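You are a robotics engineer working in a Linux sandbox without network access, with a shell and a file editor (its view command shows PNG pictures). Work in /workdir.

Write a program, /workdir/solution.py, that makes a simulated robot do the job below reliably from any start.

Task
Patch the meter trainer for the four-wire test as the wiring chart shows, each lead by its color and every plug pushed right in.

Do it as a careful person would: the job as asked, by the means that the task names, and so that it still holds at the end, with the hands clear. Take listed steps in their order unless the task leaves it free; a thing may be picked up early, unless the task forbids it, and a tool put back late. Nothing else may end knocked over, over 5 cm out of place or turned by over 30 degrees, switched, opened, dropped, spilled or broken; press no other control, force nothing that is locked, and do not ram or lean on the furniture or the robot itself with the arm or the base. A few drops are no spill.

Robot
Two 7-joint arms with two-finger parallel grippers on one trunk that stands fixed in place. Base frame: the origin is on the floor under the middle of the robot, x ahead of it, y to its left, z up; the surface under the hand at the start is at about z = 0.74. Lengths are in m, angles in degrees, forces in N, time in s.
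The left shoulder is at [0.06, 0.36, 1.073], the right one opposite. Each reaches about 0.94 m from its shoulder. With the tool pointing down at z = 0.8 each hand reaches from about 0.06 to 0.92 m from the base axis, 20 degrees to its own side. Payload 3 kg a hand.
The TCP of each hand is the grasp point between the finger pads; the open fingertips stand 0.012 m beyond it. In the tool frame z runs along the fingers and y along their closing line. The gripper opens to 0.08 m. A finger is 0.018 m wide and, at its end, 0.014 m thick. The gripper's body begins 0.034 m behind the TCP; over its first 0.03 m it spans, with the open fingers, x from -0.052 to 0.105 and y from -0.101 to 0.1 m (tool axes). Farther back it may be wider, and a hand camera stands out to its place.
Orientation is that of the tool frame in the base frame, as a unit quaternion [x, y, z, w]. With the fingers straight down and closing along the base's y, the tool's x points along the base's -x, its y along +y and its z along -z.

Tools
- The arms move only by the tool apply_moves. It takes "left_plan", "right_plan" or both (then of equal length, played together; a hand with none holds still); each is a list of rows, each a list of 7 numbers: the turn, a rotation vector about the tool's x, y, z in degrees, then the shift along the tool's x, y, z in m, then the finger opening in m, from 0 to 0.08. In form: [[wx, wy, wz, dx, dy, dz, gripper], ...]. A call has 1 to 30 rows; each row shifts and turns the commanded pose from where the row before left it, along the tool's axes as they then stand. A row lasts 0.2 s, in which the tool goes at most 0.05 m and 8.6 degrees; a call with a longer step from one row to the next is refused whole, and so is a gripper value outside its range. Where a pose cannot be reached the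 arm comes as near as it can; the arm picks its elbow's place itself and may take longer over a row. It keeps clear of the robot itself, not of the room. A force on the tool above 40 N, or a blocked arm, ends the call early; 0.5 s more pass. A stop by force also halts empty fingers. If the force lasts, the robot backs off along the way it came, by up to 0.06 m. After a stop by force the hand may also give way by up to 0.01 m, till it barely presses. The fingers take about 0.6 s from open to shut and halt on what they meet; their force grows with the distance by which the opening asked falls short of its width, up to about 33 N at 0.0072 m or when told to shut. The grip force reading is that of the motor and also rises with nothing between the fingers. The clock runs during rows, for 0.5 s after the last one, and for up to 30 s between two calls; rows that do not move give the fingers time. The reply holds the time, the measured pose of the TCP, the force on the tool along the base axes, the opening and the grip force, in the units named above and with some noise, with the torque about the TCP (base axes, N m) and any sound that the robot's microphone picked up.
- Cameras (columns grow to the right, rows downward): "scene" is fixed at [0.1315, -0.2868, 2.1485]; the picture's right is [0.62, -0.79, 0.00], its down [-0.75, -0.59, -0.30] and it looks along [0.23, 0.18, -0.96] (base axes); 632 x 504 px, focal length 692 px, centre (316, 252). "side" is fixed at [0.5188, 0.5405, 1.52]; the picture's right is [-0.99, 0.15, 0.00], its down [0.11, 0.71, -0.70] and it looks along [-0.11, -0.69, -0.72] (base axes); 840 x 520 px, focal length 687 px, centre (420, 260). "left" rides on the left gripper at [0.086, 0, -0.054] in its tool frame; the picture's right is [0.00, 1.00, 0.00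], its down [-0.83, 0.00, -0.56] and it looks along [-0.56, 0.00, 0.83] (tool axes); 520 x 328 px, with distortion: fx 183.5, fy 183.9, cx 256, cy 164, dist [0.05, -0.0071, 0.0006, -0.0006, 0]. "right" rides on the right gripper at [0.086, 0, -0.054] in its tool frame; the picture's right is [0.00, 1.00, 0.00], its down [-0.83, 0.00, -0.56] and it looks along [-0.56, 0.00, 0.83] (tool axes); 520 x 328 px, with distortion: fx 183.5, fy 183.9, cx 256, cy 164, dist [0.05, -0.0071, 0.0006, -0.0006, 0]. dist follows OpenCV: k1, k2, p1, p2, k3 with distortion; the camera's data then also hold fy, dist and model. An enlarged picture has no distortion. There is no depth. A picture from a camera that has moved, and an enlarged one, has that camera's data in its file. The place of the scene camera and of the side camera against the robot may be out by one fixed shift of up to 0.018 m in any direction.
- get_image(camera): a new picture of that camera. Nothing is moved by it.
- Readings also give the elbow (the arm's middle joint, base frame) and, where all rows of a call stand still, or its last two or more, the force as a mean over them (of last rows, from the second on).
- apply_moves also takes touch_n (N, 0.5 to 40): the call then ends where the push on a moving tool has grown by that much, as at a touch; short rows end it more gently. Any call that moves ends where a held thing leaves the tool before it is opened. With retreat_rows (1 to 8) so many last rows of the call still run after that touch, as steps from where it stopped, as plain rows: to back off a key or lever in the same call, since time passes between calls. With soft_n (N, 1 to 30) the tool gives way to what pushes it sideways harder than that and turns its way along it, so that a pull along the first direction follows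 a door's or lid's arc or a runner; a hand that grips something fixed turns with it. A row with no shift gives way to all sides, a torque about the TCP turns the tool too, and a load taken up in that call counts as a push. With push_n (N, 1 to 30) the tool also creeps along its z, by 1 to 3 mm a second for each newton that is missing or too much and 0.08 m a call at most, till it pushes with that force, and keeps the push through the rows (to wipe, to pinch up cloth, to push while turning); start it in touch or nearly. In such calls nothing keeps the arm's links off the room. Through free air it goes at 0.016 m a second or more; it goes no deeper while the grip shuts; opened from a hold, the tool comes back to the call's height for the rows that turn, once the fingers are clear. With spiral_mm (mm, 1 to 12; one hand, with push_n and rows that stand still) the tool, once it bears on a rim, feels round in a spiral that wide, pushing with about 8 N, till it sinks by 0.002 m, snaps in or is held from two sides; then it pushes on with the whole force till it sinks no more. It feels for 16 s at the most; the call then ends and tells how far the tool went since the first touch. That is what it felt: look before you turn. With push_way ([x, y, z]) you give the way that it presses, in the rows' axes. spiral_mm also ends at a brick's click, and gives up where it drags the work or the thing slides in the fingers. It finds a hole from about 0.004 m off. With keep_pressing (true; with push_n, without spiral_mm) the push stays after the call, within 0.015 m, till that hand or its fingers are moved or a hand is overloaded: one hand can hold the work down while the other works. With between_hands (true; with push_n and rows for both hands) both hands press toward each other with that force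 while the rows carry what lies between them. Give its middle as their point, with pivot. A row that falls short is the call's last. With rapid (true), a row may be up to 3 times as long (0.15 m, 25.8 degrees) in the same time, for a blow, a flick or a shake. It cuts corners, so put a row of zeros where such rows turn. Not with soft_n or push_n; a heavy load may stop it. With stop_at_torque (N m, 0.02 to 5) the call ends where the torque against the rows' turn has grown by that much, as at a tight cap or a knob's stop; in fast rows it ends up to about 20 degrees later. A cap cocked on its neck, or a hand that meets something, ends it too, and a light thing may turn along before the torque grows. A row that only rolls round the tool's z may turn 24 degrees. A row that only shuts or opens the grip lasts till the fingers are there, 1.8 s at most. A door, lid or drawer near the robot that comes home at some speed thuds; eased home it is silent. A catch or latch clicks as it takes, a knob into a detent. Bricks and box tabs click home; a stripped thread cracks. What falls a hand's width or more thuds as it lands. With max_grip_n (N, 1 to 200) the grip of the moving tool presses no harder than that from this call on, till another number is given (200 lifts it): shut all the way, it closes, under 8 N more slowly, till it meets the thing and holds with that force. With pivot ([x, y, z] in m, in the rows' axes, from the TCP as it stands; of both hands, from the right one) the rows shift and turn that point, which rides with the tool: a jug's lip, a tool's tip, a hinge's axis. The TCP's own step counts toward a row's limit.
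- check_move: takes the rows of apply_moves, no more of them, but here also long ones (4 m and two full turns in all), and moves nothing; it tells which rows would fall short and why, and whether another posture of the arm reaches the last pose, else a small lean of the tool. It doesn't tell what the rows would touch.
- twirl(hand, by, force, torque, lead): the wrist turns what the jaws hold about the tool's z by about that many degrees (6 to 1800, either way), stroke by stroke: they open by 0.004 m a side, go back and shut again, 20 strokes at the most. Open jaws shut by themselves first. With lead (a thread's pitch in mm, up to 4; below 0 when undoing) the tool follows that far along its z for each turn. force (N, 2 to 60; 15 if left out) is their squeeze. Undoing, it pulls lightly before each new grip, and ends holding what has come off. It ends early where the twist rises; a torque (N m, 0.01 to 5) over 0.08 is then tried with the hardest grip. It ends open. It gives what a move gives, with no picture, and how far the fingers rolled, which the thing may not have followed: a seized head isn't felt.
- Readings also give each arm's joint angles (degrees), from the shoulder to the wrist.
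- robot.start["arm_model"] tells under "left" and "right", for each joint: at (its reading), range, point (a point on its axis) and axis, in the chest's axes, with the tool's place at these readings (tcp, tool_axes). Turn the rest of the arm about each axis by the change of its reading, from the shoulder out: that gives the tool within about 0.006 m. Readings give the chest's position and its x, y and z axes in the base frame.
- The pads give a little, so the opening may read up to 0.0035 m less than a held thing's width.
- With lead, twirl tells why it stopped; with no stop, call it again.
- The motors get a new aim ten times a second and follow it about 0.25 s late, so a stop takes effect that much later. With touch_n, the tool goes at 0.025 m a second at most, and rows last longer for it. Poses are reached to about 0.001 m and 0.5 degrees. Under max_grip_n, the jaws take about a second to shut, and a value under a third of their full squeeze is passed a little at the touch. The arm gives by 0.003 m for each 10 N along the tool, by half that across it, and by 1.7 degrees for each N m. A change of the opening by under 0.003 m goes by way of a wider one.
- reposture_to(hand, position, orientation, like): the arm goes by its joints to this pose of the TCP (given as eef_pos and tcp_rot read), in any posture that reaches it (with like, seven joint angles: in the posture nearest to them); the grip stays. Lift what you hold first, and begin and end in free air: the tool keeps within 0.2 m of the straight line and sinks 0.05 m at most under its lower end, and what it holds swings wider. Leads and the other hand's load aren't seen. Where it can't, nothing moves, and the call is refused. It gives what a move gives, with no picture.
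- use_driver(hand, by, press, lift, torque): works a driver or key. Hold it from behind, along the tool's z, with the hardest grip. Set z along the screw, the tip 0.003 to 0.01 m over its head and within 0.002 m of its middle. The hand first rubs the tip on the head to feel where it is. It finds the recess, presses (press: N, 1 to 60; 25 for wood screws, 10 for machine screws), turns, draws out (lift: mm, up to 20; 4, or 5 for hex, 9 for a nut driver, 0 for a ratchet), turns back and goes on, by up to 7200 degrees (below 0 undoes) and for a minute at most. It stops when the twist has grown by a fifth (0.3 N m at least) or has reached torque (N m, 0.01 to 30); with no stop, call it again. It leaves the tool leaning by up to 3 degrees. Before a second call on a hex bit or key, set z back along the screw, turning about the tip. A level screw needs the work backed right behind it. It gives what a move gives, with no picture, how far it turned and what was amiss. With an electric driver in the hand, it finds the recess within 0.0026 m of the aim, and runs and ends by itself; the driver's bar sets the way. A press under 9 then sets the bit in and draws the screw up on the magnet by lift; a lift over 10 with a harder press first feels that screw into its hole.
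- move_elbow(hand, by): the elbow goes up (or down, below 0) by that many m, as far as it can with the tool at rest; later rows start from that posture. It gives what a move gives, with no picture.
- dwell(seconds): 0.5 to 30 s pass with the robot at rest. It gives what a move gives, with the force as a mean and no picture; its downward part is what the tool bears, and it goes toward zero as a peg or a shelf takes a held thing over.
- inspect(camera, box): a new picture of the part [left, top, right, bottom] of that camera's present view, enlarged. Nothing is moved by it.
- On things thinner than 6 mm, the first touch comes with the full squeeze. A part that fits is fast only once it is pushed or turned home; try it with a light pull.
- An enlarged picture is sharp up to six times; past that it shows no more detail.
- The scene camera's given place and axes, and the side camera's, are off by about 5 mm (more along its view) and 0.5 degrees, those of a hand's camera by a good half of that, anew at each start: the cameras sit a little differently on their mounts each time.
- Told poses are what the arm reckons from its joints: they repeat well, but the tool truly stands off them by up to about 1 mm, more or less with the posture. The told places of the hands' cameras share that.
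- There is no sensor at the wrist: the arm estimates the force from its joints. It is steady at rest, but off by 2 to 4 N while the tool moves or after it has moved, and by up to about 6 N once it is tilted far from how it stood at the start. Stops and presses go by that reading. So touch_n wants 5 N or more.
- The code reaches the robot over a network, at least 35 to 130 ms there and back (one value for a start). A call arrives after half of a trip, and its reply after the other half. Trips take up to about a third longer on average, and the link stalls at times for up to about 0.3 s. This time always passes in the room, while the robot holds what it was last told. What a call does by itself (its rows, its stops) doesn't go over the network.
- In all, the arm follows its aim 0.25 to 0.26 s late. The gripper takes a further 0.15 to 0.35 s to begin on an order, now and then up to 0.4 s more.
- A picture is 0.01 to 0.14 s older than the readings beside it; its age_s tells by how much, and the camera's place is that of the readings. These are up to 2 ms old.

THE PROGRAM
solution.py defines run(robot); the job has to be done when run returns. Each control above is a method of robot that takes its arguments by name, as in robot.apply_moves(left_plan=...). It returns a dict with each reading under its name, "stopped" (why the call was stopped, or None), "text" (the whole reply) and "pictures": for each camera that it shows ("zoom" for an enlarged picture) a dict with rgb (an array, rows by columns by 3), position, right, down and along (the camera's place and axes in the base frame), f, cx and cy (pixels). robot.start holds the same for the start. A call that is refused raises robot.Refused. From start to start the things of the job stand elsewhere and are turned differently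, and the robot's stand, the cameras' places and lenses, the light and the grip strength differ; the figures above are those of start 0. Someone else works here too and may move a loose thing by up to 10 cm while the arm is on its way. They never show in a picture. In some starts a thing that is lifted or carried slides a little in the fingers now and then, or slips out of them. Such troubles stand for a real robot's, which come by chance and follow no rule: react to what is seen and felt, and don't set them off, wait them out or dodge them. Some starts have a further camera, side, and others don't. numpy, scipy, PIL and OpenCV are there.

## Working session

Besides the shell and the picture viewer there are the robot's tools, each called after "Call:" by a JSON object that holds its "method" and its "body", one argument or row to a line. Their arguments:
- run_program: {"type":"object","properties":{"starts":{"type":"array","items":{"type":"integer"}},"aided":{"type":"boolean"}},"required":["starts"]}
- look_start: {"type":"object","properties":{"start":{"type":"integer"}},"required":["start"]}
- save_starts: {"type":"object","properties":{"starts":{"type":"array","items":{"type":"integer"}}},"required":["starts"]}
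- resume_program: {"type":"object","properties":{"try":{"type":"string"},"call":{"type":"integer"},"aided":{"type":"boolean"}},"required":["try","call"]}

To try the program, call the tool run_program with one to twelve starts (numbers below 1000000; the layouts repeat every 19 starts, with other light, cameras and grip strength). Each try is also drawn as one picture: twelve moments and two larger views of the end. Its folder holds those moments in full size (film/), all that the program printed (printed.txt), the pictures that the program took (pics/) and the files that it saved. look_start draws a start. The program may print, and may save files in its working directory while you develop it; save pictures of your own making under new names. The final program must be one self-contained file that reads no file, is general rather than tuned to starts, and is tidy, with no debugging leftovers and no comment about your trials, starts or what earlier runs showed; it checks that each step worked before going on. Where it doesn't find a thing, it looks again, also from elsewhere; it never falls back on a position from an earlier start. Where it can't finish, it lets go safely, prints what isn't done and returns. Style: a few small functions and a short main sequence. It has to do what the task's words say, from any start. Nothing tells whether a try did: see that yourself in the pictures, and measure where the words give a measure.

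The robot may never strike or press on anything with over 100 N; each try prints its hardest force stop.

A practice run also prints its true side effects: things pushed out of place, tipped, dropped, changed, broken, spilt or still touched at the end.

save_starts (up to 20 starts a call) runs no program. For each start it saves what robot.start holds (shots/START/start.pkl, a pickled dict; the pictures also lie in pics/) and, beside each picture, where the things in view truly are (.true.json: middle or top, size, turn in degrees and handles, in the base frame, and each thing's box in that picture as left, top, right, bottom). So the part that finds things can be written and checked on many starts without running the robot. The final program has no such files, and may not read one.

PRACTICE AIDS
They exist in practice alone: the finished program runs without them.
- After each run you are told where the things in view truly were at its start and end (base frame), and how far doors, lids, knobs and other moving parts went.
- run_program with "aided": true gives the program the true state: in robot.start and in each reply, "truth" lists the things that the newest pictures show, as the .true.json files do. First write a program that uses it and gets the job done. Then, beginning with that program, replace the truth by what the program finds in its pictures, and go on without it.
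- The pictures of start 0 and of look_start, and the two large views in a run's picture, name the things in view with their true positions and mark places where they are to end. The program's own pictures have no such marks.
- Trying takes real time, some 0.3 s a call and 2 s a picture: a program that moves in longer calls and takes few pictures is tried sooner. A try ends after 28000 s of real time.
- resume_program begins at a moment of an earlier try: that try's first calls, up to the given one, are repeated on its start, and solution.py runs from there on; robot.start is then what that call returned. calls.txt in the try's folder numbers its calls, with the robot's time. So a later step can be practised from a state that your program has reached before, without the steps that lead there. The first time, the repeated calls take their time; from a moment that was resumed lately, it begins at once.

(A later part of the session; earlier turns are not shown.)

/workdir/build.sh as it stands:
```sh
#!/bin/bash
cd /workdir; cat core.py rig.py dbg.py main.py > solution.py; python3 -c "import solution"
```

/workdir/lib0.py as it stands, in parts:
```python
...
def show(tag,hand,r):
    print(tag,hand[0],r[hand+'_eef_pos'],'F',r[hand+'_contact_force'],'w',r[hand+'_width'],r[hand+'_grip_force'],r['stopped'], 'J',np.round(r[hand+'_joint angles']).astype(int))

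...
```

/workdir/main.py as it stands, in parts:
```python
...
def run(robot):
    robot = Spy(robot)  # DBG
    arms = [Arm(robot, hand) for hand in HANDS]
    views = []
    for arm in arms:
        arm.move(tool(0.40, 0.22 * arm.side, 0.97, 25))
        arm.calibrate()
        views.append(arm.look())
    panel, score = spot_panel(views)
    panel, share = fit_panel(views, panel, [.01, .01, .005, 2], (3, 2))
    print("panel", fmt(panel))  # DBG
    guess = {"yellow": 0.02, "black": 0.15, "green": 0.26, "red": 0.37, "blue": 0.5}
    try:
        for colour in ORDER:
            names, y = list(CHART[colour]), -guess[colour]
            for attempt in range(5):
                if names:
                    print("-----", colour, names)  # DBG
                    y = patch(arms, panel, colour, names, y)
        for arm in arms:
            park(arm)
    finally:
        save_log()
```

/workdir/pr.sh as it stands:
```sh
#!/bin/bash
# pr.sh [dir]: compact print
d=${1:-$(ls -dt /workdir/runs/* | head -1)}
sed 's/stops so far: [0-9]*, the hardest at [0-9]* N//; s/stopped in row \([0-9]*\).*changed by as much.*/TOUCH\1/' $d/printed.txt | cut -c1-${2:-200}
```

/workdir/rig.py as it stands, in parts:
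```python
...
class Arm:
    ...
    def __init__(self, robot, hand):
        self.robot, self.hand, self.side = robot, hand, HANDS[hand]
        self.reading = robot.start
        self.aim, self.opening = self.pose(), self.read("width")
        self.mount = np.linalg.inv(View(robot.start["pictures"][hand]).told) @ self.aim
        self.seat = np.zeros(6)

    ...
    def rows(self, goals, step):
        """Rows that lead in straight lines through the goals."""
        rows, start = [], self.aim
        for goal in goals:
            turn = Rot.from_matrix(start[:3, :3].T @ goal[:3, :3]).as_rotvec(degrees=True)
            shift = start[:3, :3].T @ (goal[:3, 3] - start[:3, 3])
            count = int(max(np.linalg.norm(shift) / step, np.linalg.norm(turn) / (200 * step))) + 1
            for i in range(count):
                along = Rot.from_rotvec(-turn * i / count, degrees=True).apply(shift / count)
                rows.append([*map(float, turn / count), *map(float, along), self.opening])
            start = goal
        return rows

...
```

```bash
cd /workdir; sed -i 's/np.linalg.norm(turn) \/ (200 \* step)/np.linalg.norm(turn) \/ (175 * step)/; s/self.aim, self.opening = self.pose(), self.read("width")/self.aim, self.opening = self.pose(), 0.08/' rig.py; sed -i 's/arm.move(tool(0.40, 0.22 \* arm.side, 0.97, 25))/arm.move(tool(0.43, 0.22 * arm.side, 0.97, 20))/' main.py; ./build.sh
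```

```text
(no output)
```

Call:
{"method": "run_program", "body": {
  "starts": [1,9,16],
  "aided": true
}}

```text
start 1: the program ran to its end; ended at 212 s after 167 calls; force stops 0; side effects: none; picture: runs/013_start1/film.png
truly, at the start (base frame, m): black patch lead middle [0.442, 0.007, 0.742]; black banana plug middle [0.561, 0.054, 0.746], turned -82.0 degrees; black banana plug middle [0.569, -0.006, 0.746], turned -82.0 degrees; red patch lead middle [0.408, -0.132, 0.743]; red banana plug middle [0.527, -0.179, 0.746], turned -126.0 degrees; red banana plug middle [0.492, -0.227, 0.746], turned -126.0 degrees; yellow patch lead middle [0.441, 0.216, 0.742]; yellow banana plug middle [0.558, 0.165, 0.746], turned -127.0 degrees; yellow banana plug middle [0.522, 0.117, 0.746], turned -127.0 degrees; blue patch lead middle [0.435, -0.284, 0.742]; blue banana plug middle [0.561, -0.265, 0.746], turned -95.0 degrees; blue banana plug middle [0.555, -0.325, 0.746], turned -95.0 degrees; green patch lead middle [0.379, -0.073, 0.743]; green banana plug middle [0.505, -0.05, 0.746], turned -93.0 degrees; green banana plug middle [0.501, -0.11, 0.746], turned -94.0 degrees; wiring chart middle [0.905, -0.049, 0.921], turned -79.0 degrees
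truly, at the end (base frame, m): black patch lead middle [0.442, 0.01, 0.742]; black banana plug middle [0.561, 0.054, 0.746], turned -82.0 degrees; black banana plug middle [0.569, -0.006, 0.746], turned -82.0 degrees; red patch lead middle [0.493, 0.016, 0.77]; red banana plug middle [0.602, 0.029, 0.78], turned -90.0 degrees; red banana plug middle [0.602, 0.086, 0.78], turned -90.0 degrees; yellow patch lead middle [0.488, -0.057, 0.759]; yellow banana plug middle [0.602, -0.077, 0.78], turned -90.0 degrees; yellow banana plug middle [0.602, -0.014, 0.78], turned -90.0 degrees; blue patch lead middle [0.492, -0.216, 0.759]; blue banana plug middle [0.602, -0.271, 0.78], turned -90.0 degrees; blue banana plug middle [0.602, -0.165, 0.779], turned -90.0 degrees; green patch lead middle [0.409, -0.034, 0.76]; green banana plug middle [0.521, -0.034, 0.746], turned 174.0 degrees; green banana plug middle [0.532, -0.054, 0.746], turned 166.0 degrees; feeder deck middle [0.68, 0.645, 0.759], turned -90.0 degrees

   #148 t182 apply l [0.5937, -0.0149, 0.7905] F[-1.8, 0.5, 2.1] w0.0221 J[88, 59, -45, 111, 65, 10, 2]  
   #149 t184 apply l [0.5598, -0.0149, 0.8811] F[-0.1, -1.9, -0.4] w0.0221 J[94, 46, -60, 114, 49, 42, 8]  
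true ([0.602, -0.014, 0.78], 0.0, 91)
----- yellow ['RESISTOR I+']
   #151 t186 apply l [0.4947, 0.1522, 0.9134] F[0.7, -0.5, 0.8] w0.0262 J[99, 28, -76, 132, 37, 58, -2]  
survey yellow -0.02 [(1.11, '(0.5623 0.1596 0.7442 y20.3 p0.0)'), (1.0, '(0.5182 -0.0266 0.7442 y0.3 p0.0)'), (0.93, '(0.4762 -0.0238 0.7442 y-179.7 p-0.0)'), (0.74, '(0.5962 -0.0368 0.7442 y0.3 p0.0)')]
plug yellow (0.5635 0.1603 0.7439 y25.1 p2.8) 0.71 ([0.561, 0.159, 0.746], 25.0, 90)
   #155 t188 apply l [0.5573, 0.1574, 0.769] F[-0.4, -0.5, 1.4] w0.0262 J[85, 54, -45, 129, 73, 6, 9]  
   #156 t190 apply l [0.5572, 0.1576, 0.7574] F[-0.6, 1.1, 2.1] w0.0262 J[83, 55, -43, 128, 75, 4, 8] {'touch_n': 6} 
   #157 t191 apply l [0.5572, 0.1576, 0.7575] F[-1.0, 1.2, 2.0] w0.0112 J[83, 55, -43, 128, 75, 4, 8]  
   #158 t192 apply l [0.5574, 0.1577, 0.7968] F[-0.9, -1.0, 0.2] w0.0112 J[89, 52, -50, 132, 69, 8, 12]  
   #159 t196 apply l [0.5669, -0.077, 0.7759] F[-0.5, -0.2, 1.5] w0.0112 J[94, 65, -48, 106, 61, 17, 14]  
held (0.0007 -0.0003 0.0012 y-0.0 p-3.9) 0.67 prior (0.5745 -0.0772 0.7630 y0.4 p-0.3) ([0.571, -0.076, 0.764], 1.0, 91) jack (0.6199 -0.0774 0.7814 y0.3 p0.0) 0.86
   #161 t198 apply l [0.5799, -0.0774, 0.7929] F[-2.6, -1.2, 0.5] w0.0112 J[95, 66, -51, 106, 61, 15, 14]  
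   #162 t199 apply l [0.5833, -0.0783, 0.7921] F[-4.8, 0.5, 1.5] w0.0112 J[94, 66, -51, 105, 61, 15, 15] {'touch_n': 22} stopped in row 5 (left hand): the force on the tool changed by as much as was asked; the commanded pose now lies on the row's line, as far along as the tool got
depth -1.1
   #163 t206 apply l [0.5973, -0.078, 0.7906] F[-2.6, -1.0, 1.7] w0.0112 J[91, 66, -50, 102, 58, 18, 15] {'push_n': 25, 'spiral_mm': 6} the left tool went since the first touch: [0.0138, -0.0001, -0.0019] | heard: snap | stopped in row 2 (left hand): it sank and bears again, or is held from two sides; the commanded pose is now the measured one
depth 12.3
   #164 t207 apply l [0.5972, -0.0781, 0.7895] F[-1.4, -0.9, 3.1] w0.0221 J[91, 66, -50, 102, 58, 18, 15]  
   #165 t209 apply l [0.5592, -0.078, 0.8804] F[0.8, -1.9, 0.1] w0.0221 J[94, 51, -58, 104, 49, 46, 15]  
true ([0.602, -0.077, 0.78], 0.0, 91)
   #167 t212 apply l [0.4491, 0.5497, 0.9985] F[1.2, -1.7, 0.4] w0.0221 J[105, 21, -131, 145, 21, 51, -42]

start 9: the program ran to its end; ended at 253 s after 197 calls; force stops 0; side effects: none; picture: runs/013_start9/film.png
truly, at the start (base frame, m): black patch lead middle [0.529, 0.057, 0.742]; black banana plug middle [0.652, 0.087, 0.746], turned -90.0 degrees; black banana plug middle [0.653, 0.027, 0.746], turned -90.0 degrees; red patch lead middle [0.483, -0.037, 0.742]; red banana plug middle [0.607, -0.06, 0.746], turned -108.0 degrees; red banana plug middle [0.585, -0.115, 0.746], turned -114.0 degrees; yellow patch lead middle [0.54, 0.232, 0.742]; yellow banana plug middle [0.663, 0.201, 0.746], turned -118.0 degrees; yellow banana plug middle [0.635, 0.148, 0.746], turned -118.0 degrees; blue patch lead middle [0.543, -0.222, 0.742]; blue banana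 plug middle [0.667, -0.192, 0.746], turned -90.0 degrees; blue banana plug middle [0.667, -0.252, 0.746], turned -90.0 degrees; green patch lead middle [0.518, 0.027, 0.744]; green banana plug middle [0.642, 0.055, 0.746], turned -90.0 degrees; green banana plug middle [0.641, -0.005, 0.746], turned -91.0 degrees
truly, at the end (base frame, m): black patch lead middle [0.567, 0.01, 0.751]; black banana plug middle [0.702, -0.021, 0.78], turned -90.0 degrees; black banana plug middle [0.66, 0.029, 0.746], turned -74.0 degrees; red patch lead middle [0.599, 0.074, 0.761]; red banana plug middle [0.702, 0.129, 0.78], turned -89.0 degrees; red banana plug middle [0.542, 0.167, 0.749], turned -48.0 degrees; yellow patch lead middle [0.583, 0.046, 0.764]; yellow banana plug middle [0.702, 0.023, 0.78], turned -90.0 degrees; yellow banana plug middle [0.696, 0.086, 0.78], turned -91.0 degrees; blue patch lead middle [0.593, -0.116, 0.759]; blue banana plug middle [0.702, -0.171, 0.78], turned -90.0 degrees; blue banana plug middle [0.702, -0.065, 0.78], turned -90.0 degrees; green patch lead middle [0.562, -0.067, 0.752]; green banana plug middle [0.647, 0.048, 0.746], turned -54.0 degrees; green banana plug middle [0.702, -0.109, 0.78], turned -90.0 degrees
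 0.7461 y3.0 p1.4) 0.62 ([0.665, 0.198, 0.746], 3.0, 90)
   #177 t226 apply l [0.6556, 0.1963, 0.7707] F[0.4, -0.1, -1.2] w0.026 J[34, 43, -10, 122, 41, -13, -11]  
   #178 t227 apply l [0.6567, 0.196, 0.7607] F[1.5, -3.0, 3.7] w0.026 J[32, 44, -8, 121, 40, -14, -11] {'touch_n': 6} 
   #179 t228 apply l [0.6565, 0.1951, 0.7623] F[1.6, -2.6, 8.1] w0.0121 J[33, 44, -8, 121, 40, -14, -11]  
   #180 t230 apply l [0.6558, 0.195, 0.7945] F[1.7, -4.3, -9.9] w0.002 J[38, 39, -14, 123, 42, -9, -11]  
   #181 t231 apply l [0.6556, 0.1962, 0.8748] F[0.1, -0.4, 1.8] w0.002 J[54, 30, -32, 128, 40, 0, -8]  heard: pop
----- yellow ['RESISTOR I+']
   #182 t232 apply l [0.5939, 0.2519, 0.9164] F[0.0, -3.0, 0.6] w0.026 J[57, 24, -48, 119, 23, 57, -6]  
survey yellow -0.02 [(1.09, '(0.6848 0.1670 0.7464 y-10.7 p-0.0)'), (0.95, '(0.6911 0.0619 0.7464 y-0.7 p-0.0)'), (0.73, '(0.6521 0.0638 0.7464 y179.3 p0.0)'), (0.69, '(0.5639 0.0859 0.7464 y-20.7 p-0.0)')]
plug yellow (0.6846 0.1649 0.7457 y-16.0 p0.8) 0.64 ([0.686, 0.165, 0.746], -15.0, 90)
   #186 t236 apply l [0.6782, 0.1673, 0.7709] F[0.1, -1.1, -0.1] w0.026 J[15, 45, 12, 111, 66, -12, -63]  
   #187 t237 apply l [0.6779, 0.1671, 0.7591] F[-0.5, -2.0, 2.2] w0.026 J[13, 47, 15, 110, 64, -14, -63] {'touch_n': 6} 
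   #188 t239 apply l [0.678, 0.167, 0.759] F[0.3, -1.3, 2.1] w0.011 J[13, 47, 15, 110, 64, -14, -63]  
   #189 t240 apply l [0.6786, 0.1669, 0.7996] F[2.3, -1.3, -0.1] w0.011 J[24, 40, 2, 112, 70, -6, -62]  
   #190 t244 apply l [0.6617, 0.0218, 0.7765] F[1.2, 0.7, -0.5] w0.011 J[69, 57, -36, 104, 54, 8, 0]  
held (0.0012 0.0003 0.0016 y-0.6 p-0.8) 0.62 prior (0.6688 0.0221 0.7634 y-0.9 p-0.2) ([0.67, 0.021, 0.764], -2.0, 91) jack (0.7157 0.0235 0.7802 y-0.7 p-0.0) 0.9
   #192 t245 apply l [0.6746, 0.0236, 0.7908] F[1.9, -0.3, -1.8] w0.011 J[70, 57, -38, 103, 52, 9, 2]  
   #193 t247 apply l [0.693, 0.0236, 0.7912] F[0.1, -0.1, -0.2] w0.011 J[68, 59, -38, 100, 51, 11, 2] {'touch_n': 22} heard: snap | stopped in row 7 (left hand): the force on the tool changed by as much as was asked; the commanded pose now lies on the row's line, as far along as the tool got
depth 12.6
   #194 t248 apply l [0.6928, 0.0236, 0.7904] F[1.8, 0.8, 1.8] w0.022 J[68, 59, -38, 100, 51, 11, 2]  
   #195 t250 apply l [0.6554, 0.0244, 0.8796] F[-0.1, 0.0, 0.7] w0.022 J[71, 45, -47, 101, 40, 42, 7]  
true ([0.702, 0.023, 0.78], 0.0, 91)
   #197 t253 apply l [0.4501, 0.551, 0.9973] F[0.7, -1.6, 0.8] w0.022 J[107, 20, -134, 145, 19, 50, -41]

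start 16: the program ran to its end; ended at 195 s after 145 calls; force stops 0; side effects: none; picture: runs/013_start16/film.png
truly, at the start (base frame, m): black patch lead middle [0.406, 0.08, 0.745]; black banana plug middle [0.533, 0.069, 0.746], turned -108.0 degrees; black banana plug middle [0.513, 0.012, 0.746], turned -109.0 degrees; red patch lead middle [0.427, -0.239, 0.742]; red banana plug middle [0.539, -0.177, 0.746], turned -75.0 degrees; red banana plug middle [0.555, -0.235, 0.746], turned -75.0 degrees; yellow patch lead middle [0.474, 0.102, 0.742]; yellow banana plug middle [0.57, 0.189, 0.746], turned -63.0 degrees; yellow banana plug middle [0.595, 0.133, 0.746], turned -60.0 degrees; blue patch lead middle [0.495, -0.376, 0.742]; blue banana plug middle [0.611, -0.323, 0.746], turned -79.0 degrees; blue banana plug middle [0.623, -0.382, 0.746], turned -79.0 degrees; green patch lead middle [0.468, 0.008, 0.743]; green banana plug middle [0.591, 0.007, 0.746], turned -101.0 degrees; green banana plug middle [0.585, -0.049, 0.746], turned -106.0 degrees
truly, at the end (base frame, m): black patch lead middle [0.417, -0.073, 0.743]; black banana plug middle [0.535, 0.064, 0.746], turned -62.0 degrees; black banana plug middle [0.499, -0.228, 0.747], turned -127.0 degrees; red patch lead middle [0.538, 0.041, 0.754]; red banana plug middle [0.652, 0.029, 0.78], turned -90.0 degrees; red banana plug middle [0.646, 0.086, 0.78], turned -89.0 degrees; yellow patch lead middle [0.537, -0.049, 0.759]; yellow banana plug middle [0.652, -0.077, 0.779], turned -90.0 degrees; yellow banana plug middle [0.652, -0.014, 0.78], turned -90.0 degrees; blue patch lead middle [0.544, -0.22, 0.756]; blue banana plug middle [0.652, -0.271, 0.78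], turned -90.0 degrees; blue banana plug middle [0.652, -0.165, 0.78], turned -90.0 degrees; green patch lead middle [0.547, -0.241, 0.76]; green banana plug middle [0.652, -0.314, 0.78], turned -90.0 degrees; green banana plug middle [0.652, -0.209, 0.78], turned -90.0 degrees; feeder deck middle [0.73, 0.645, 0.759], turned -90.0 degrees
62 apply l [0.6461, -0.0141, 0.7928] F[-2.8, 2.2, -0.9] w0.022 J[51, 46, -21, 107, -32, 7, 69]  
   #127 t164 apply l [0.6101, -0.015, 0.8803] F[-1.8, 0.8, -1.2] w0.022 J[32, 30, 3, 108, -13, 34, 44]  
true ([0.652, -0.014, 0.78], 0.0, 90)
----- yellow ['RESISTOR I+']
   #129 t165 apply l [0.542, 0.1534, 0.9148] F[-1.2, 0.1, 0.0] w0.0262 J[16, 13, 7, 125, 3, 51, 20]  
survey yellow -0.02 [(1.12, '(0.5726 0.1906 0.7447 y29.8 p0.0)'), (0.68, '(0.6424 -0.0391 0.7447 y-10.2 p-0.0)'), (0.64, '(0.4551 0.0064 0.7447 y-50.2 p-0.0)'), (0.62, '(0.4940 -0.0102 0.7447 y-20.2 p-0.0)')]
plug yellow (0.5724 0.1892 0.7447 y33.4 p2.9) 0.75 ([0.571, 0.189, 0.746], 34.0, 90)
   #133 t168 apply l [0.5673, 0.1853, 0.7698] F[-1.4, 0.2, -0.2] w0.0262 J[55, 37, -36, 131, -58, 6, 118]  
   #134 t170 apply l [0.5671, 0.1853, 0.7581] F[-0.4, 1.1, -0.6] w0.0262 J[60, 41, -40, 131, -50, 2, 114] {'touch_n': 6} 
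   #135 t171 apply l [0.5671, 0.1852, 0.758] F[-0.5, 0.7, -0.5] w0.0114 J[60, 41, -40, 131, -51, 2, 114]  
   #136 t172 apply l [0.5675, 0.186, 0.7974] F[-0.9, -0.1, -1.4] w0.0114 J[65, 35, -44, 135, -39, 4, 101]  
   #137 t177 apply l [0.6125, -0.0752, 0.7775] F[-1.9, 1.3, -0.7] w0.0114 J[63, 50, -26, 104, -17, 8, 65]  
held (0.0020 0.0001 0.0011 y-0.1 p-3.8) 0.69 prior (0.6195 -0.0755 0.7641 y-0.2 p0.1) ([0.618, -0.076, 0.766], -1.0, 91) jack (0.6658 -0.0769 0.7809 y-0.2 p-0.0) 0.87
   #139 t178 apply l [0.6245, -0.0761, 0.7935] F[-1.1, 1.4, -0.9] w0.0114 J[66, 51, -30, 104, -17, 7, 67]  
   #140 t180 apply l [0.633, -0.0772, 0.7939] F[-1.7, 2.5, -1.2] w0.0114 J[65, 52, -30, 102, -17, 7, 66] {'touch_n': 22} stopped in row 6 (left hand): the force on the tool changed by as much as was asked; the commanded pose now lies on the row's line, as far along as the tool got
depth 3.9
   #141 t188 apply l [0.6474, -0.077, 0.7903] F[-2.6, 2.6, -2.2] w0.011 J[58, 52, -24, 98, -16, 12, 61] {'push_n': 25, 'spiral_mm': 6} the left tool went since the first touch: [0.0143, 0.0002, -0.0033] | heard: snap | stopped in row 2 (left hand): it sank and bears again, or is held from two sides; the commanded pose is now the measured one
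depth 17.6
   #142 t189 apply l [0.6473, -0.0771, 0.7894] F[-2.4, 1.2, -2.0] w0.022 J[58, 52, -24, 98, -16, 12, 61]  
   #143 t191 apply l [0.6058, -0.077, 0.8801] F[-1.0, 0.7, -0.2] w0.022 J[46, 36, -7, 98, -4, 38, 43]  
true ([0.652, -0.077, 0.779], 0.0, 91)
   #145 t195 apply l [0.4498, 0.5499, 1.0001] F[-0.7, -0.5, -1.4] w0.022 J[12, -18, -37, 145, -13, 50, -16]
```

```bash
cd /workdir; for s in 1 9 16; do stat -c '%y %n' runs/013_start$s/solution.py runs/013_start$s/log.pkl | cut -c12-19,36-; done; for s in 1 9 16; do echo == $s; ./pr.sh runs/013_start$s 150 | grep -v "^   #" | grep -v "^depth" | sed 's/ p-\?0.0)/)/g; s/ 0\.74[0-9]* / /g' | cut -c1-150 | awk '/^survey/{print substr($0,1,130);next}{print}' | head -70; done | head -150
```

```text
12:22:51 runs/013_start1/solution.py
12:29:21 runs/013_start1/log.pkl
12:22:51 runs/013_start9/solution.py
12:30:08 runs/013_start9/log.pkl
12:22:51 runs/013_start16/solution.py
12:28:56 runs/013_start16/log.pkl
== 1
panel (0.6188 0.1723 0.7782 y0.3)
----- red ['SUPPLY +', 'AMMETER A']
survey red -0.37 [(1.15, '(0.5249 -0.1786 y-39.7)'), (1.15, '(0.4906 -0.2268 y-39.7)')]
plug red (0.5279 -0.1795 y-36.0 p-0.7) 0.75 ([0.527, -0.179, 0.746], -36.0, 90)
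held (0.0013 0.0000 0.0012 y0.1 p-0.6) 0.81 prior (0.5716 0.0302 0.7638 y0.2) ([0.571, 0.031, 0.764], 0.0, 90) jack (0.6194 0.0282 0.7812 y0.3 p
true ([0.602, 0.029, 0.78], 0.0, 90)
----- red ['SUPPLY +']
survey red -0.37 [(1.11, '(0.4921 -0.2268 y-49.7)'), (0.9, '(0.5553 0.0495 y-159.7)'), (0.78, '(0.5958 0.0617 y10.3 p
plug red (0.4940 -0.2272 y-45.2 p0.9) 0.76 ([0.493, -0.227, 0.746], -45.0, 90)
held (0.0017 0.0001 0.0015 y-0.1 p-1.4) 0.73 prior (0.5728 0.0864 0.7648 y-0.1 p0.4) ([0.571, 0.087, 0.766], -1.0, 89) jack (0.6192 0.0850 0.7810 y0.3
true ([0.602, 0.086, 0.78], 0.0, 89)
----- blue ['RESISTOR S+', 'VOLTMETER V']
survey blue -0.5 [(1.16, '(0.5613 -0.2650 y0.3)'), (1.15, '(0.5570 -0.3250 y0.3)'), (0.66, '(0.5165 -0.3252 y-179.7 p-0
plug blue (0.5626 -0.2649 y-4.9 p1.3) 0.59 ([0.561, -0.265, 0.746], -5.0, 90)
held (-0.0004 -0.0000 0.0021 y-0.0 p-4.3) 0.67 prior (0.5733 -0.2723 0.7614 y0.1 p0.1) ([0.572, -0.272, 0.764], 0.0, 90) jack (0.6208 -0.2715 0.7810 y
true ([0.602, -0.271, 0.779], 0.0, 91)
----- blue ['RESISTOR S+']
survey blue -0.5 [(1.16, '(0.5570 -0.3250 y0.3)'), (0.87, '(0.5973 -0.2633 y0.3)'), (0.63, '(0.2988 -0.2646 y0.3)'
plug blue (0.5573 -0.3259 y-2.8 p4.3) 0.67 ([0.556, -0.325, 0.746], -3.0, 90)
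----- blue ['RESISTOR S+']
survey blue -0.5 [(1.16, '(0.5570 -0.3250 y0.3)'), (0.85, '(0.5973 -0.2618 y0.3)'), (0.64, '(0.4610 -0.3239 y-179.7 p-0
plug blue (0.5572 -0.3258 y-2.9 p4.2) 0.69 ([0.556, -0.325, 0.746], -3.0, 90)
----- blue ['RESISTOR S+']
survey blue -0.5 [(1.16, '(0.5570 -0.3235 y0.3)'), (0.88, '(0.5973 -0.2618 y0.3)'), (0.65, '(0.4670 -0.3239 y-179.7 p-0
plug blue (0.5571 -0.3255 y-2.8 p4.3) 0.67 ([0.556, -0.325, 0.746], -3.0, 90)
held (0.0007 0.0000 0.0014 y-0.0 p-4.3) 0.5 prior (0.5717 -0.1653 0.7616 y0.1 p-0.1) ([0.572, -0.165, 0.764], 0.0, 90) jack (0.6203 -0.1658 0.7804 y0.
true ([0.602, -0.165, 0.779], 0.0, 91)
----- green ['RESISTOR S-', 'VOLTMETER COM']
survey green -0.26 [(0.96, '(0.5197 -0.0326 y0.3)'), (0.93, '(0.5363 -0.0551 y-9.7)'), (0.68, '(0.3862 -0.0347 y-179.7
plug green (0.5369 -0.0554 y-15.9 p2.9) 0.55 ([0.535, -0.055, 0.747], -107.0, 94)
----- green ['RESISTOR S-', 'VOLTMETER COM']
survey green -0.26 [(0.94, '(0.5197 -0.0326 y0.3)'), (0.92, '(0.5363 -0.0551 y-9.7)'), (0.64, '(0.3892 -0.0347 y-179.7
plug green (0.5364 -0.0553 y-15.9 p1.6) 0.57 ([0.535, -0.055, 0.747], -107.0, 93)
----- green ['RESISTOR S-', 'VOLTMETER COM']
survey green -0.26 [(0.94, '(0.5212 -0.0326 y0.3)'), (0.91, '(0.5333 -0.0566 y-19.7)'), (0.65, '(0.4117 -0.0346 y0.3 p
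plug green (0.5353 -0.0555 y-16.5 p1.2) 0.57 ([0.534, -0.055, 0.747], -107.0, 93)
----- green ['RESISTOR S-', 'VOLTMETER COM']
survey green -0.26 [(0.92, '(0.5333 -0.0566 y-19.7)'), (0.89, '(0.5212 -0.0326 y0.3)'), (0.64, '(0.4117 -0.0346 y0.3 p
plug green (0.5344 -0.0553 y-16.9 p-0.7) 0.61 ([0.533, -0.055, 0.746], -100.0, 90)
----- green ['RESISTOR S-', 'VOLTMETER COM']
survey green -0.26 [(0.91, '(0.5333 -0.0566 y-19.7)'), (0.87, '(0.5212 -0.0326 y0.3)'), (0.66, '(0.4132 -0.0346 y0.3 p
plug green (0.5344 -0.0551 y-17.3 p-0.6) 0.65 ([0.533, -0.055, 0.746], -105.0, 90)
----- black ['SUPPLY -', 'RESISTOR I-']
survey black -0.15 [(1.0, '(0.4014 0.2613 y-179.7)'), (0.99, '(0.4554 0.2616 y-179.7)'), (0.97, '(0.5628 0.0506 y10.3
----- black ['SUPPLY -', 'RESISTOR I-']
survey black 0.09 [(0.99, '(0.4551 -0.0189 y0.3)'), (0.87, '(0.5598 0.0640 y20.3)'), (0.87, '(0.5933 0.2757 y0.3)'
----- black ['SUPPLY -', 'RESISTOR I-']
survey black -0.108 [(1.02, '(0.4538 0.2676 y-179.7)'), (1.01, '(0.4058 0.2673 y0.3)'), (1.0, '(0.5933 0.2682 y0.3 p0.
----- black ['SUPPLY -', 'RESISTOR I-']
survey black 0.096 [(0.9, '(0.4611 -0.0174 y0.3)'), (0.89, '(0.5613 0.0640 y20.3)'), (0.84, '(0.5675 0.0056 y-179.7 p-0
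----- black ['SUPPLY -', 'RESISTOR I-']
survey black -0.108 [(1.02, '(0.4058 0.2673 y0.3)'), (1.02, '(0.4538 0.2676 y-179.7)'), (0.98, '(0.5948 0.2682 y0.3 p0
----- yellow ['AMMETER COM', 'RESISTOR I+']
survey yellow -0.02 [(1.14, '(0.5220 0.1189 y-39.7)'), (1.13, '(0.5578 0.1670 y-39.7)'), (0.74, '(0.4253 0.2714 y-9.7
plug yellow (0.5238 0.1185 y-37.0 p1.3) 0.77 ([0.522, 0.117, 0.746], -37.0, 90)
held (0.0020 -0.0002 0.0007 y0.1 p-5.1) 0.56 prior (0.5713 -0.0133 0.7625 y0.2 p-0.4) ([0.571, -0.013, 0.763], 0.0, 91) jack (0.6196 -0.0141 0.7810 y0
true ([0.602, -0.014, 0.78], 0.0, 91)
----- yellow ['RESISTOR I+']
survey yellow -0.02 [(1.11, '(0.5623 0.1596 y20.3)'), (1.0, '(0.5182 -0.0266 y0.3)'), (0.93, '(0.4762 -0.0238 y-179.7 p
plug yellow (0.5635 0.1603 y25.1 p2.8) 0.71 ([0.561, 0.159, 0.746], 25.0, 90)
held (0.0007 -0.0003 0.0012 y-0.0 p-3.9) 0.67 prior (0.5745 -0.0772 0.7630 y0.4 p-0.3) ([0.571, -0.076, 0.764], 1.0, 91) jack (0.6199 -0.0774 0.7814 y
true ([0.602, -0.077, 0.78], 0.0, 91)
== 9
panel (0.7185 0.2706 0.7804 y-0.7)
----- red ['SUPPLY +', 'AMMETER A']
survey red -0.37 [(1.15, '(0.5841 -0.1129 y-20.7)'), (1.14, '(0.6057 -0.0606 y-20.7)')]
plug red (0.6073 -0.0608 y-18.4 p-1.4) 0.62 ([0.607, -0.06, 0.746], -18.0, 90)
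held (0.0020 0.0003 -0.0002 y-0.1 p-1.1) 0.65 prior (0.6700 0.1282 0.7646 y-0.6 p-0.1) ([0.669, 0.128, 0.764], -1.0, 90) jack (0.7169 0.1293 0.7804 y-
true ([0.702, 0.129, 0.78], 0.0, 91)
----- red ['SUPPLY +']
survey red -0.37 [(1.17, '(0.5871 -0.1099 y-50.7)'), (0.72, '(0.6922 0.1589 y9.3)'), (0.59, '(0.5040 0.0950 y-150.7 p-
plug red (0.5884 -0.1125 y-52.0 p-0.7) 0.67 ([0.589, -0.113, 0.746], -53.0, 90)
held (0.0015 -0.0002 0.0008 y-0.2 p-0.7) 0.56 prior (0.6715 0.1859 0.7647 y-0.8 p0.3) ([0.672, 0.186, 0.765], 0.0, 91) jack (0.7175 0.1867 0.7806 y-0.
true ([0.702, 0.186, 0.78], 0.0, 91)
----- blue ['RESISTOR S+', 'VOLTMETER V']
survey blue -0.5 [(1.18, '(0.6665 -0.2528 y-0.7)'), (1.17, '(0.6657 -0.1928 y-0.7)'), (0.6, '(0.5000 -0.2569 y179.3 p
plug blue (0.6669 -0.1928 y-0.3 p0.4) 0.67 ([0.667, -0.192, 0.746], 0.0, 90)
held (0.0014 -0.0000 -0.0002 y-0.4 p-0.3) 0.79 prior (0.6680 -0.1748 0.7645 y-0.8 p-0.1) ([0.667, -0.175, 0.764], -1.0, 90) jack (0.7135 -0.1714 0.780
true ([0.702, -0.171, 0.78], 0.0, 90)
----- blue ['RESISTOR S+']
survey blue -0.5 [(1.18, '(0.6650 -0.2528 y-0.7)'), (0.75, '(0.6900 -0.1646 y-0.7)'), (0.61, '(0.5821 -0.1619 y-0.7 p
plug blue (0.6673 -0.2530 y-0.6 p0.5) 0.71 ([0.667, -0.252, 0.746], 0.0, 90)
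held (0.0014 0.0001 0.0001 y0.1 p-0.6) 0.81 prior (0.6690 -0.0676 0.7649 y-1.1 p0.3) ([0.668, -0.067, 0.765], -1.0, 90) jack (0.7147 -0.0651 0.7808 y-
true ([0.702, -0.065, 0.78], 0.0, 90)
----- green ['RESISTOR S-', 'VOLTMETER COM']
survey green -0.26 [(1.18, '(0.6408 -0.0050 y-0.7)'), (1.17, '(0.6415 0.0535 y-0.7)'), (0.62, '(0.4707 0.0674 y179.3 
plug green (0.6414 -0.0051 y-0.7 p0.2) 0.71 ([0.641, -0.005, 0.746], -1.0, 90)
----- green ['RESISTOR S-', 'VOLTMETER COM']
survey green -0.26 [(1.17, '(0.6408 -0.0050 y-0.7)'), (1.17, '(0.6415 0.0535 y-0.7)'), (0.63, '(0.4692 0.0674 y179.3 
plug green (0.6412 -0.0053 y-0.8 p-0.5) 0.7 ([0.641, -0.005, 0.746], -1.0, 90)
held (0.0019 0.0001 -0.0004 y-0.1 p-0.4) 0.58 prior (0.6668 -0.1105 0.7657 y-0.5 p0.2) ([0.668, -0.11, 0.765], 0.0, 91) jack (0.7142 -0.1091 0.7806 y-
true ([0.702, -0.109, 0.78], 0.0, 90)
----- green ['VOLTMETER COM']
survey green -0.26 [(1.13, '(0.6430 0.0519 y19.3)'), (0.78, '(0.6905 -0.1256 y-0.7)'), (0.66, '(0.5602 0.0244 y-160.7 
plug green (0.6437 0.0517 y16.9 p0.2) 0.72 ([0.644, 0.053, 0.746], 17.0, 90)
----- green ['VOLTMETER COM']
survey green -0.26 [(1.15, '(0.6430 0.0519 y19.3)'), (0.78, '(0.6905 -0.1256 y-0.7)'), (0.64, '(0.5602 0.0244 y-160.7 
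plug green (0.6439 0.0517 y16.9 p0.1) 0.73 ([0.644, 0.053, 0.746], 17.0, 90)
----- green ['VOLTMETER COM']
survey green -0.26 [(1.15, '(0.6430 0.0519 y19.3)'), (0.77, '(0.6905 -0.1256 y-0.7)'), (0.65, '(0.5647 0.0258 y-160.7 
plug green (0.6438 0.0517 y16.9 p0.1) 0.72 ([0.644, 0.053, 0.746], 17.0, 90)
----- black ['SUPPLY -', 'RESISTOR I-']
survey black -0.15 [(1.06, '(0.6509 0.0884 y-0.7)'), (1.04, '(0.4740 0.3619 y179.3)'), (0.94, '(0.6930 0.3609 y-0.7 p-
plug black (0.6523 0.0868 y-0.3 p-0.6) 0.55 ([0.652, 0.087, 0.746], 0.0, 90)
----- black ['SUPPLY -', 'RESISTOR I-']
survey black -0.15 [(1.05, '(0.4710 0.3619 y179.3)'), (1.05, '(0.6509 0.0869 y-0.7)'), (1.0, '(0.6930 0.3609 y-0.7 p-0
plug black (0.6518 0.0864 y-0.7 p-0.8) 0.58 ([0.652, 0.087, 0.746], 0.0, 90)
held (0.0012 -0.0001 0.0003 y-0.2 p-0.7) 0.46 prior (0.6682 -0.0232 0.7654 y-0.4) ([0.669, -0.023, 0.765], -1.0, 91) jack (0.7152 -0.0214 0.7806
true ([0.702, -0.021, 0.78], 0.0, 91)
----- black ['SUPPLY -']
survey black -0.15 [(0.99, '(0.4740 0.3619 y179.3)'), (0.98, '(0.6945 0.3594 y-0.7)'), (0.83, '(0.6548 0.0313 y9.3 p0.
----- black ['SUPPLY -']
survey black 0.089 [(0.86, '(0.6917 0.3729 y-0.7)'), (0.65, '(0.5162 0.3734 y179.3)'), (0.64, '(0.7030 0.1838 y-90.7 p
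----- black ['SUPPLY -']
survey black 0.089 [(0.83, '(0.6947 0.3729 y-0.7)'), (0.65, '(0.7030 0.1823 y-90.7)'), (0.65, '(0.5177 0.3734 y179.3 
plug black (0.7165 0.3676 y-9.0 p1.3) 0.23 ([0.658, 0.029, 0.746], 12.0, 90)
----- yellow ['AMMETER COM', 'RESISTOR I+']
survey yellow -0.02 [(1.15, '(0.6336 0.1466 y-30.7)'), (1.12, '(0.6612 0.2002 y-30.7)')]
plug yellow (0.6334 0.1476 y-29.2 p0.5) 0.53 ([0.635, 0.148, 0.746], -28.0, 90)
held (0.0008 0.0005 0.0009 y0.1 p-0.1) 0.4 prior (0.6698 0.0872 0.7615 y-0.6 p-0.1) ([0.672, 0.087, 0.764], 0.0, 91) jack (0.7164 0.0862 0.7804 y-0.7 
true ([0.696, 0.089, 0.782], 4.0, 85)
----- yellow ['RESISTOR I+']
survey yellow -0.02 [(1.14, '(0.6627 0.1972 y-0.7)'), (1.01, '(0.6911 0.0634 y-0.7)'), (0.83, '(0.6431 0.0639 y179.3 
plug yellow (0.6627 0.1969 y3.1 p2.5) 0.61 ([0.665, 0.198, 0.746], 3.0, 90)
----- yellow ['RESISTOR I+']
survey yellow -0.02 [(1.15, '(0.6627 0.1972 y-0.7)'), (0.99, '(0.6926 0.0619 y-0.7)'), (0.86, '(0.6416 0.0640 y179.3 
plug yellow (0.6634 0.1974 y3.0 p1.4) 0.62 ([0.665, 0.198, 0.746], 3.0, 90)
----- yellow ['RESISTOR I+']
survey yellow -0.02 [(1.09, '(0.6848 0.1670 y-10.7)'), (0.95, '(0.6911 0.0619 y-0.7)'), (0.73, '(0.6521 0.0638 y179.3
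plug yellow (0.6846 0.1649 y-16.0 p0.8) 0.64 ([0.686, 0.165, 0.746], -15.0, 90)
held (0.0012 0.0003 0.0016 y-0.6 p-0.8) 0.62 prior (0.6688 0.0221 0.7634 y-0.9 p-0.2) ([0.67, 0.021, 0.764], -2.0, 91) jack (0.7157 0.0235 0.7802 y-0.
true ([0.702, 0.023, 0.78], 0.0, 91)
== 16
panel (0.6665 0.1728 0.7787 y-0.2)
----- red ['SUPPLY +', 'AMMETER A']
survey red -0.37 [(1.15, '(0.5534 -0.2358 y9.8)'), (1.11, '(0.5370 -0.1788 y9.8)'), (0.56, '(0.5159 -0.2477 y-160.2 p-0
plug red (0.5390 -0.1772 y15.4 p1.7) 0.76 ([0.539, -0.177, 0.746], 15.0, 90)
held (0.0020 0.0000 0.0014 y-0.2 p0.7) 0.71 prior (0.6198 0.0295 0.7618 y-0.3 p-0.1) ([0.62, 0.029, 0.764], 0.0, 92) jack (0.6661 0.0285 0.7793 y-0.2 
true ([0.652, 0.029, 0.78], 0.0, 91)
----- red ['SUPPLY +']
survey red -0.37 [(1.16, '(0.5594 -0.2269 y-50.2)'), (0.85, '(0.5181 0.0118 y19.8)'), (0.82, '(0.6427 0.0609 y9.8 p0.0
plug red (0.5594 -0.2274 y-53.1 p0.5) 0.76 ([0.559, -0.228, 0.746], -54.0, 90)
held (0.0014 0.0001 0.0009 y-0.0 p-4.7) 0.58 prior (0.6205 0.0863 0.7605 y-0.5 p0.3) ([0.621, 0.086, 0.764], -1.0, 94) jack (0.6663 0.0859 0.7795 y-0.
true ([0.646, 0.086, 0.78], 1.0, 89)
----- blue ['RESISTOR S+', 'VOLTMETER V']
survey blue -0.5 [(1.18, '(0.6101 -0.3225 y9.8)'), (1.17, '(0.6220 -0.3825 y9.8)'), (0.63, '(0.4449 -0.4165 y179.8 p0.0
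plug blue (0.6110 -0.3231 y10.9 p4.1) 0.65 ([0.611, -0.323, 0.746], 11.0, 90)
held (0.0015 -0.0001 0.0001 y-0.1 p0.6) 0.79 prior (0.6195 -0.2708 0.7627 y0.1 p0.1) ([0.618, -0.271, 0.763], 0.0, 91) jack (0.6653 -0.2708 0.7797 y-0
true ([0.652, -0.271, 0.78], 0.0, 90)
```

```bash
cd /workdir; f(){ ./pr.sh runs/013_start$1 400 | sed 's/ J\[[^]]*\]//; s/; the commanded pose.*//; s/apply //' | grep -v "^survey" | awk -v a="$2" -v b="$3" '{ if (match($0,/#[0-9]+/)) n=substr($0,RSTART+1,RLENGTH-1)+0; if (n>=a && n<=b) print }' | cut -c1-170; }; f 1 56 90; echo; f 9 74 84; echo; f 9 150 168; echo; f 16 30 38
```

```text
   #58 t71 r [0.5509, -0.3256, 0.7721] F[2.4, 0.4, -0.8] w0.0262  
   #59 t72 r [0.5513, -0.3259, 0.7613] F[2.2, 0.1, 0.7] w0.0262 {'touch_n': 6} 
   #60 t73 r [0.5513, -0.3261, 0.7614] F[1.9, 0.8, 0.1] w0.0262  
   #61 t74 r [0.5503, -0.3269, 0.8727] F[3.3, 0.4, -0.8] w0.0262  
----- blue ['RESISTOR S+']
   #62 t76 r [0.4957, -0.3287, 0.9175] F[0.7, -0.3, -0.9] w0.0262  
plug blue (0.5572 -0.3258 0.7443 y-2.9 p4.2) 0.69 ([0.556, -0.325, 0.746], -3.0, 90)
   #66 t78 r [0.5519, -0.3256, 0.7735] F[2.0, 0.4, 0.4] w0.0262  
   #67 t80 r [0.5504, -0.3255, 0.8689] F[3.6, -0.6, -0.1] w0.0262  
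----- blue ['RESISTOR S+']
   #68 t82 r [0.4944, -0.328, 0.914] F[1.5, 0.3, -0.7] w0.0262  
plug blue (0.5571 -0.3255 0.7443 y-2.8 p4.3) 0.67 ([0.556, -0.325, 0.746], -3.0, 90)
   #72 t85 r [0.5491, -0.3257, 0.7688] F[3.7, 1.3, 1.3] w0.0262  
   #73 t86 r [0.5494, -0.3254, 0.7574] F[2.8, -0.1, 0.9] w0.0262 {'touch_n': 6} 
   #74 t88 r [0.5493, -0.3254, 0.7574] F[3.0, -0.2, 0.9] w0.0112  
   #75 t89 r [0.5489, -0.3255, 0.7964] F[2.8, 1.0, -1.7] w0.0112  
   #76 t95 r [0.5648, -0.1653, 0.7743] F[4.3, 0.8, -0.4] w0.0112  
held (0.0007 0.0000 0.0014 y-0.0 p-4.3) 0.5 prior (0.5717 -0.1653 0.7616 y0.1 p-0.1) ([0.572, -0.165, 0.764], 0.0, 90) jack (0.6203 -0.1658 0.7804 y0.3 p0.0) 0.82
   #78 t96 r [0.579, -0.1653, 0.7913] F[2.2, -0.2, 0.2] w0.0112  
   #79 t97 r [0.5807, -0.1655, 0.7903] F[-0.9, 1.5, 1.3] w0.0112 {'touch_n': 22} TOUCH4
depth -4.0
   #80 t102 r [0.5947, -0.1652, 0.7893] F[2.3, 0.1, -0.9] w0.0112 {'push_n': 25, 'spiral_mm': 6} the right tool went since the first touch: [0.0137, 0.0005, -0.001] | hea
depth 9.5
   #81 t103 r [0.5947, -0.1652, 0.7893] F[2.6, 1.0, 0.1] w0.0221  
   #82 t105 r [0.5602, -0.1655, 0.8801] F[1.0, 0.9, -0.9] w0.0221  
true ([0.602, -0.165, 0.779], 0.0, 91)
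----- green ['RESISTOR S-', 'VOLTMETER COM']
   #84 t107 r [0.4941, -0.0883, 0.9138] F[0.6, -0.3, 0.3] w0.0262  
plug green (0.5369 -0.0554 0.7443 y-15.9 p2.9) 0.55 ([0.535, -0.055, 0.747], -107.0, 94)
   #88 t109 r [0.5304, -0.0534, 0.7684] F[2.9, -0.6, 2.0] w0.0262  
   #89 t110 r [0.5303, -0.0535, 0.7659] F[2.9, 1.7, 1.3] w0.0262 {'touch_n': 6} TOUCH3
   #90 t112 r [0.5303, -0.0535, 0.766] F[2.7, 1.9, 1.1] w0.0262  

   #74 t102 r [0.635, -0.0037, 0.7726] F[1.6, -0.7, -3.4] w0.026  
   #75 t104 r [0.6356, -0.0033, 0.7657] F[1.2, -1.1, -2.2] w0.026 {'touch_n': 6} TOUCH4
   #76 t104 r [0.6355, -0.0033, 0.7656] F[1.5, -0.9, -2.3] w0.026  
   #77 t106 r [0.6349, -0.0036, 0.8689] F[1.8, -0.1, -1.9] w0.026  
----- green ['RESISTOR S-', 'VOLTMETER COM']
   #78 t107 r [0.5901, 0.0121, 0.9161] F[0.0, 0.6, 0.1] w0.026  
plug green (0.6412 -0.0053 0.7460 y-0.8 p-0.5) 0.7 ([0.641, -0.005, 0.746], -1.0, 90)
   #82 t110 r [0.6344, -0.0059, 0.7724] F[0.5, 0.0, -2.3] w0.026  
   #83 t112 r [0.6342, -0.0059, 0.7599] F[0.0, 0.3, -2.3] w0.026 {'touch_n': 6} 
   #84 t113 r [0.6342, -0.006, 0.7599] F[-0.2, 0.3, -2.4] w0.011  

   #153 t192 l [0.6276, 0.1531, 0.7692] F[0.5, -0.5, -0.3] w0.026  
   #154 t194 l [0.6274, 0.1528, 0.7571] F[0.4, 0.9, 1.5] w0.026 {'touch_n': 6} 
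   #155 t195 l [0.6273, 0.1529, 0.7572] F[0.6, -0.5, 0.0] w0.011  
   #156 t196 l [0.6273, 0.1523, 0.7971] F[0.7, -0.7, 1.6] w0.011  
   #157 t199 l [0.663, 0.0871, 0.7746] F[-0.2, -0.7, 0.9] w0.011  
held (0.0008 0.0005 0.0009 y0.1 p-0.1) 0.4 prior (0.6698 0.0872 0.7615 y-0.6 p-0.1) ([0.672, 0.087, 0.764], 0.0, 91) jack (0.7164 0.0862 0.7804 y-0.7 p-0.0) 0.89
   #159 t200 l [0.6778, 0.088, 0.7908] F[1.3, 0.8, 1.5] w0.011  
   #160 t202 l [0.6897, 0.0865, 0.7905] F[-1.7, -1.2, 0.0] w0.011 {'touch_n': 22} TOUCH7
depth 7.2
   #161 t210 l [0.6913, 0.0864, 0.7926] F[0.2, 0.3, -0.7] w0.011 {'push_n': 25, 'spiral_mm': 6} the left tool went since the first touch: [0.0012, 0.0, 0.0023] | stopped 
depth 8.3
   #162 t211 l [0.6913, 0.0863, 0.7927] F[1.0, -0.7, -0.4] w0.022  
   #163 t213 l [0.6567, 0.0865, 0.8805] F[1.1, -0.3, -2.0] w0.022  
true ([0.696, 0.089, 0.782], 4.0, 85)
----- yellow ['RESISTOR I+']
   #165 t214 l [0.5935, 0.2513, 0.9171] F[0.2, -2.5, 1.8] w0.026  
plug yellow (0.6627 0.1969 0.7462 y3.1 p2.5) 0.61 ([0.665, 0.198, 0.746], 3.0, 90)

   #30 t35 r [0.5553, -0.2222, 0.7976] F[-1.6, -0.1, -0.5] w0.011  
   #31 t40 r [0.6134, 0.0866, 0.7745] F[-1.5, 0.1, 0.5] w0.011  
held (0.0014 0.0001 0.0009 y-0.0 p-4.7) 0.58 prior (0.6205 0.0863 0.7605 y-0.5 p0.3) ([0.621, 0.086, 0.764], -1.0, 94) jack (0.6663 0.0859 0.7795 y-0.2 p-0.0) 0.87
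   #33 t42 r [0.6261, 0.0848, 0.7904] F[-2.1, -0.5, -0.2] w0.011  
   #34 t43 r [0.6315, 0.0859, 0.7887] F[-3.2, 0.9, -0.4] w0.0114 {'touch_n': 22} TOUCH5
depth 1.7
   #35 t50 r [0.6401, 0.0871, 0.7867] F[-2.9, -1.1, 0.2] w0.011 {'push_n': 25, 'spiral_mm': 6} the right tool went since the first touch: [0.0085, 0.0018, -0.003] | stopp
depth 9.9
   #36 t52 r [0.6401, 0.0871, 0.7855] F[-2.0, -0.6, 0.2] w0.022  
   #37 t54 r [0.6061, 0.0868, 0.8786] F[-1.3, 1.4, 0.1] w0.022  
true ([0.646, 0.086, 0.78], 1.0, 89)
----- blue ['RESISTOR S+', 'VOLTMETER V']
```

```bash
cd /workdir; cat > show.py <<'EOF'
import pickle,cv2,numpy as np,sys
# show.py out cols scale run:n,n,n run:n...
out,cols,sc=sys.argv[1],int(sys.argv[2]),float(sys.argv[3]); ims=[]
for a in sys.argv[4:]:
    run,ns=a.split(':'); L=pickle.load(open(f'/workdir/runs/{run}/log.pkl','rb'))
    for n in map(int,ns.split(',')):
        m,k,p,t=min(L,key=lambda e:(abs(e[0]-n),e[0]))
        im=np.ascontiguousarray(p['rgb'][::-1,::-1,::-1]); im=cv2.copyMakeBorder(im,0,max(0,330-im.shape[0]),0,max(0,522-im.shape[1]),0)[:330,:522].copy()
        im=cv2.resize(im,None,fx=sc,fy=sc,interpolation=cv2.INTER_AREA if sc<1 else cv2.INTER_CUBIC)
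        cv2.putText(im,f"{run.split('start')[1]}#{m}",(3,14),0,0.5,(0,255,255),1); ims.append(im)
while len(ims)%cols: ims.append(ims[0]*0)
cv2.imwrite(out,np.vstack([np.hstack(ims[k:k+cols]) for k in range(0,len(ims),cols)]))
EOF
./pr.sh runs/013_start16 400 | sed 's/ J\[[^]]*\]//; s/; the commanded pose.*//; s/apply //' | sed -n '/----- black/,/----- yellow/p' | cut -c1-150 | grep -v check | head -40; python3 show.py tmp/m.png 3 1 013_start1:25,85,86 013_start9:71,112,175 013_start16:25,69,103
```

```text
----- black ['SUPPLY -', 'RESISTOR I-']
   #99 t134 r [0.5415, 0.0224, 0.9133] F[0.4, 0.5, 0.4] w0.0262  
survey black -0.15 [(1.05, '(0.4213 0.2665 0.7447 y179.8 p0.0)'), (1.01, '(0.6433 0.2644 0.7447 y-0.2 p-0.0)'), (0.83, '(0.5347 0.0652 0.7447 y29.8 p0
----- black ['SUPPLY -', 'RESISTOR I-']
   #101 t138 r [0.4509, -0.5492, 1.002] F[-0.7, 0.2, 0.4] w0.0262  
   #102 t141 l [0.5416, 0.2647, 0.9155] F[-0.4, -0.3, -1.3] w0.0258  
survey black 0.092 [(0.81, '(0.6403 0.2719 0.7447 y-0.2 p-0.0)'), (0.71, '(0.4431 0.0130 0.7447 y-150.2 p-0.0)'), (0.65, '(0.4761 0.0354 0.7447 y39.8 
plug black (0.6655 0.2782 0.7447 y11.0 p1.8) 0.22 ([0.535, 0.064, 0.746], 26.0, 89)
----- black ['SUPPLY -', 'RESISTOR I-']
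   #105 t143 l [0.5415, 0.2638, 0.9156] F[-0.6, -0.7, -0.9] w0.0258  
survey black 0.092 [(0.83, '(0.6388 0.2734 0.7447 y-0.2 p-0.0)'), (0.68, '(0.4431 0.0130 0.7447 y-150.2 p-0.0)'), (0.67, '(0.4761 0.0354 0.7447 y39.8 
----- black ['SUPPLY -', 'RESISTOR I-']
   #108 t144 l [0.5416, 0.2638, 0.9156] F[-0.7, -0.8, -0.9] w0.0258  
survey black 0.092 [(0.84, '(0.6388 0.2734 0.7447 y-0.2 p-0.0)'), (0.69, '(0.4431 0.0130 0.7447 y-150.2 p-0.0)'), (0.66, '(0.4761 0.0354 0.7447 y39.8 
----- black ['SUPPLY -', 'RESISTOR I-']
   #111 t145 l [0.5416, 0.2638, 0.9156] F[-0.5, -1.0, -1.3] w0.0258  
survey black 0.092 [(0.84, '(0.6388 0.2734 0.7447 y-0.2 p-0.0)'), (0.67, '(0.4431 0.0130 0.7447 y-150.2 p-0.0)'), (0.65, '(0.4761 0.0354 0.7447 y39.8 
----- yellow ['AMMETER COM', 'RESISTOR I+']
```

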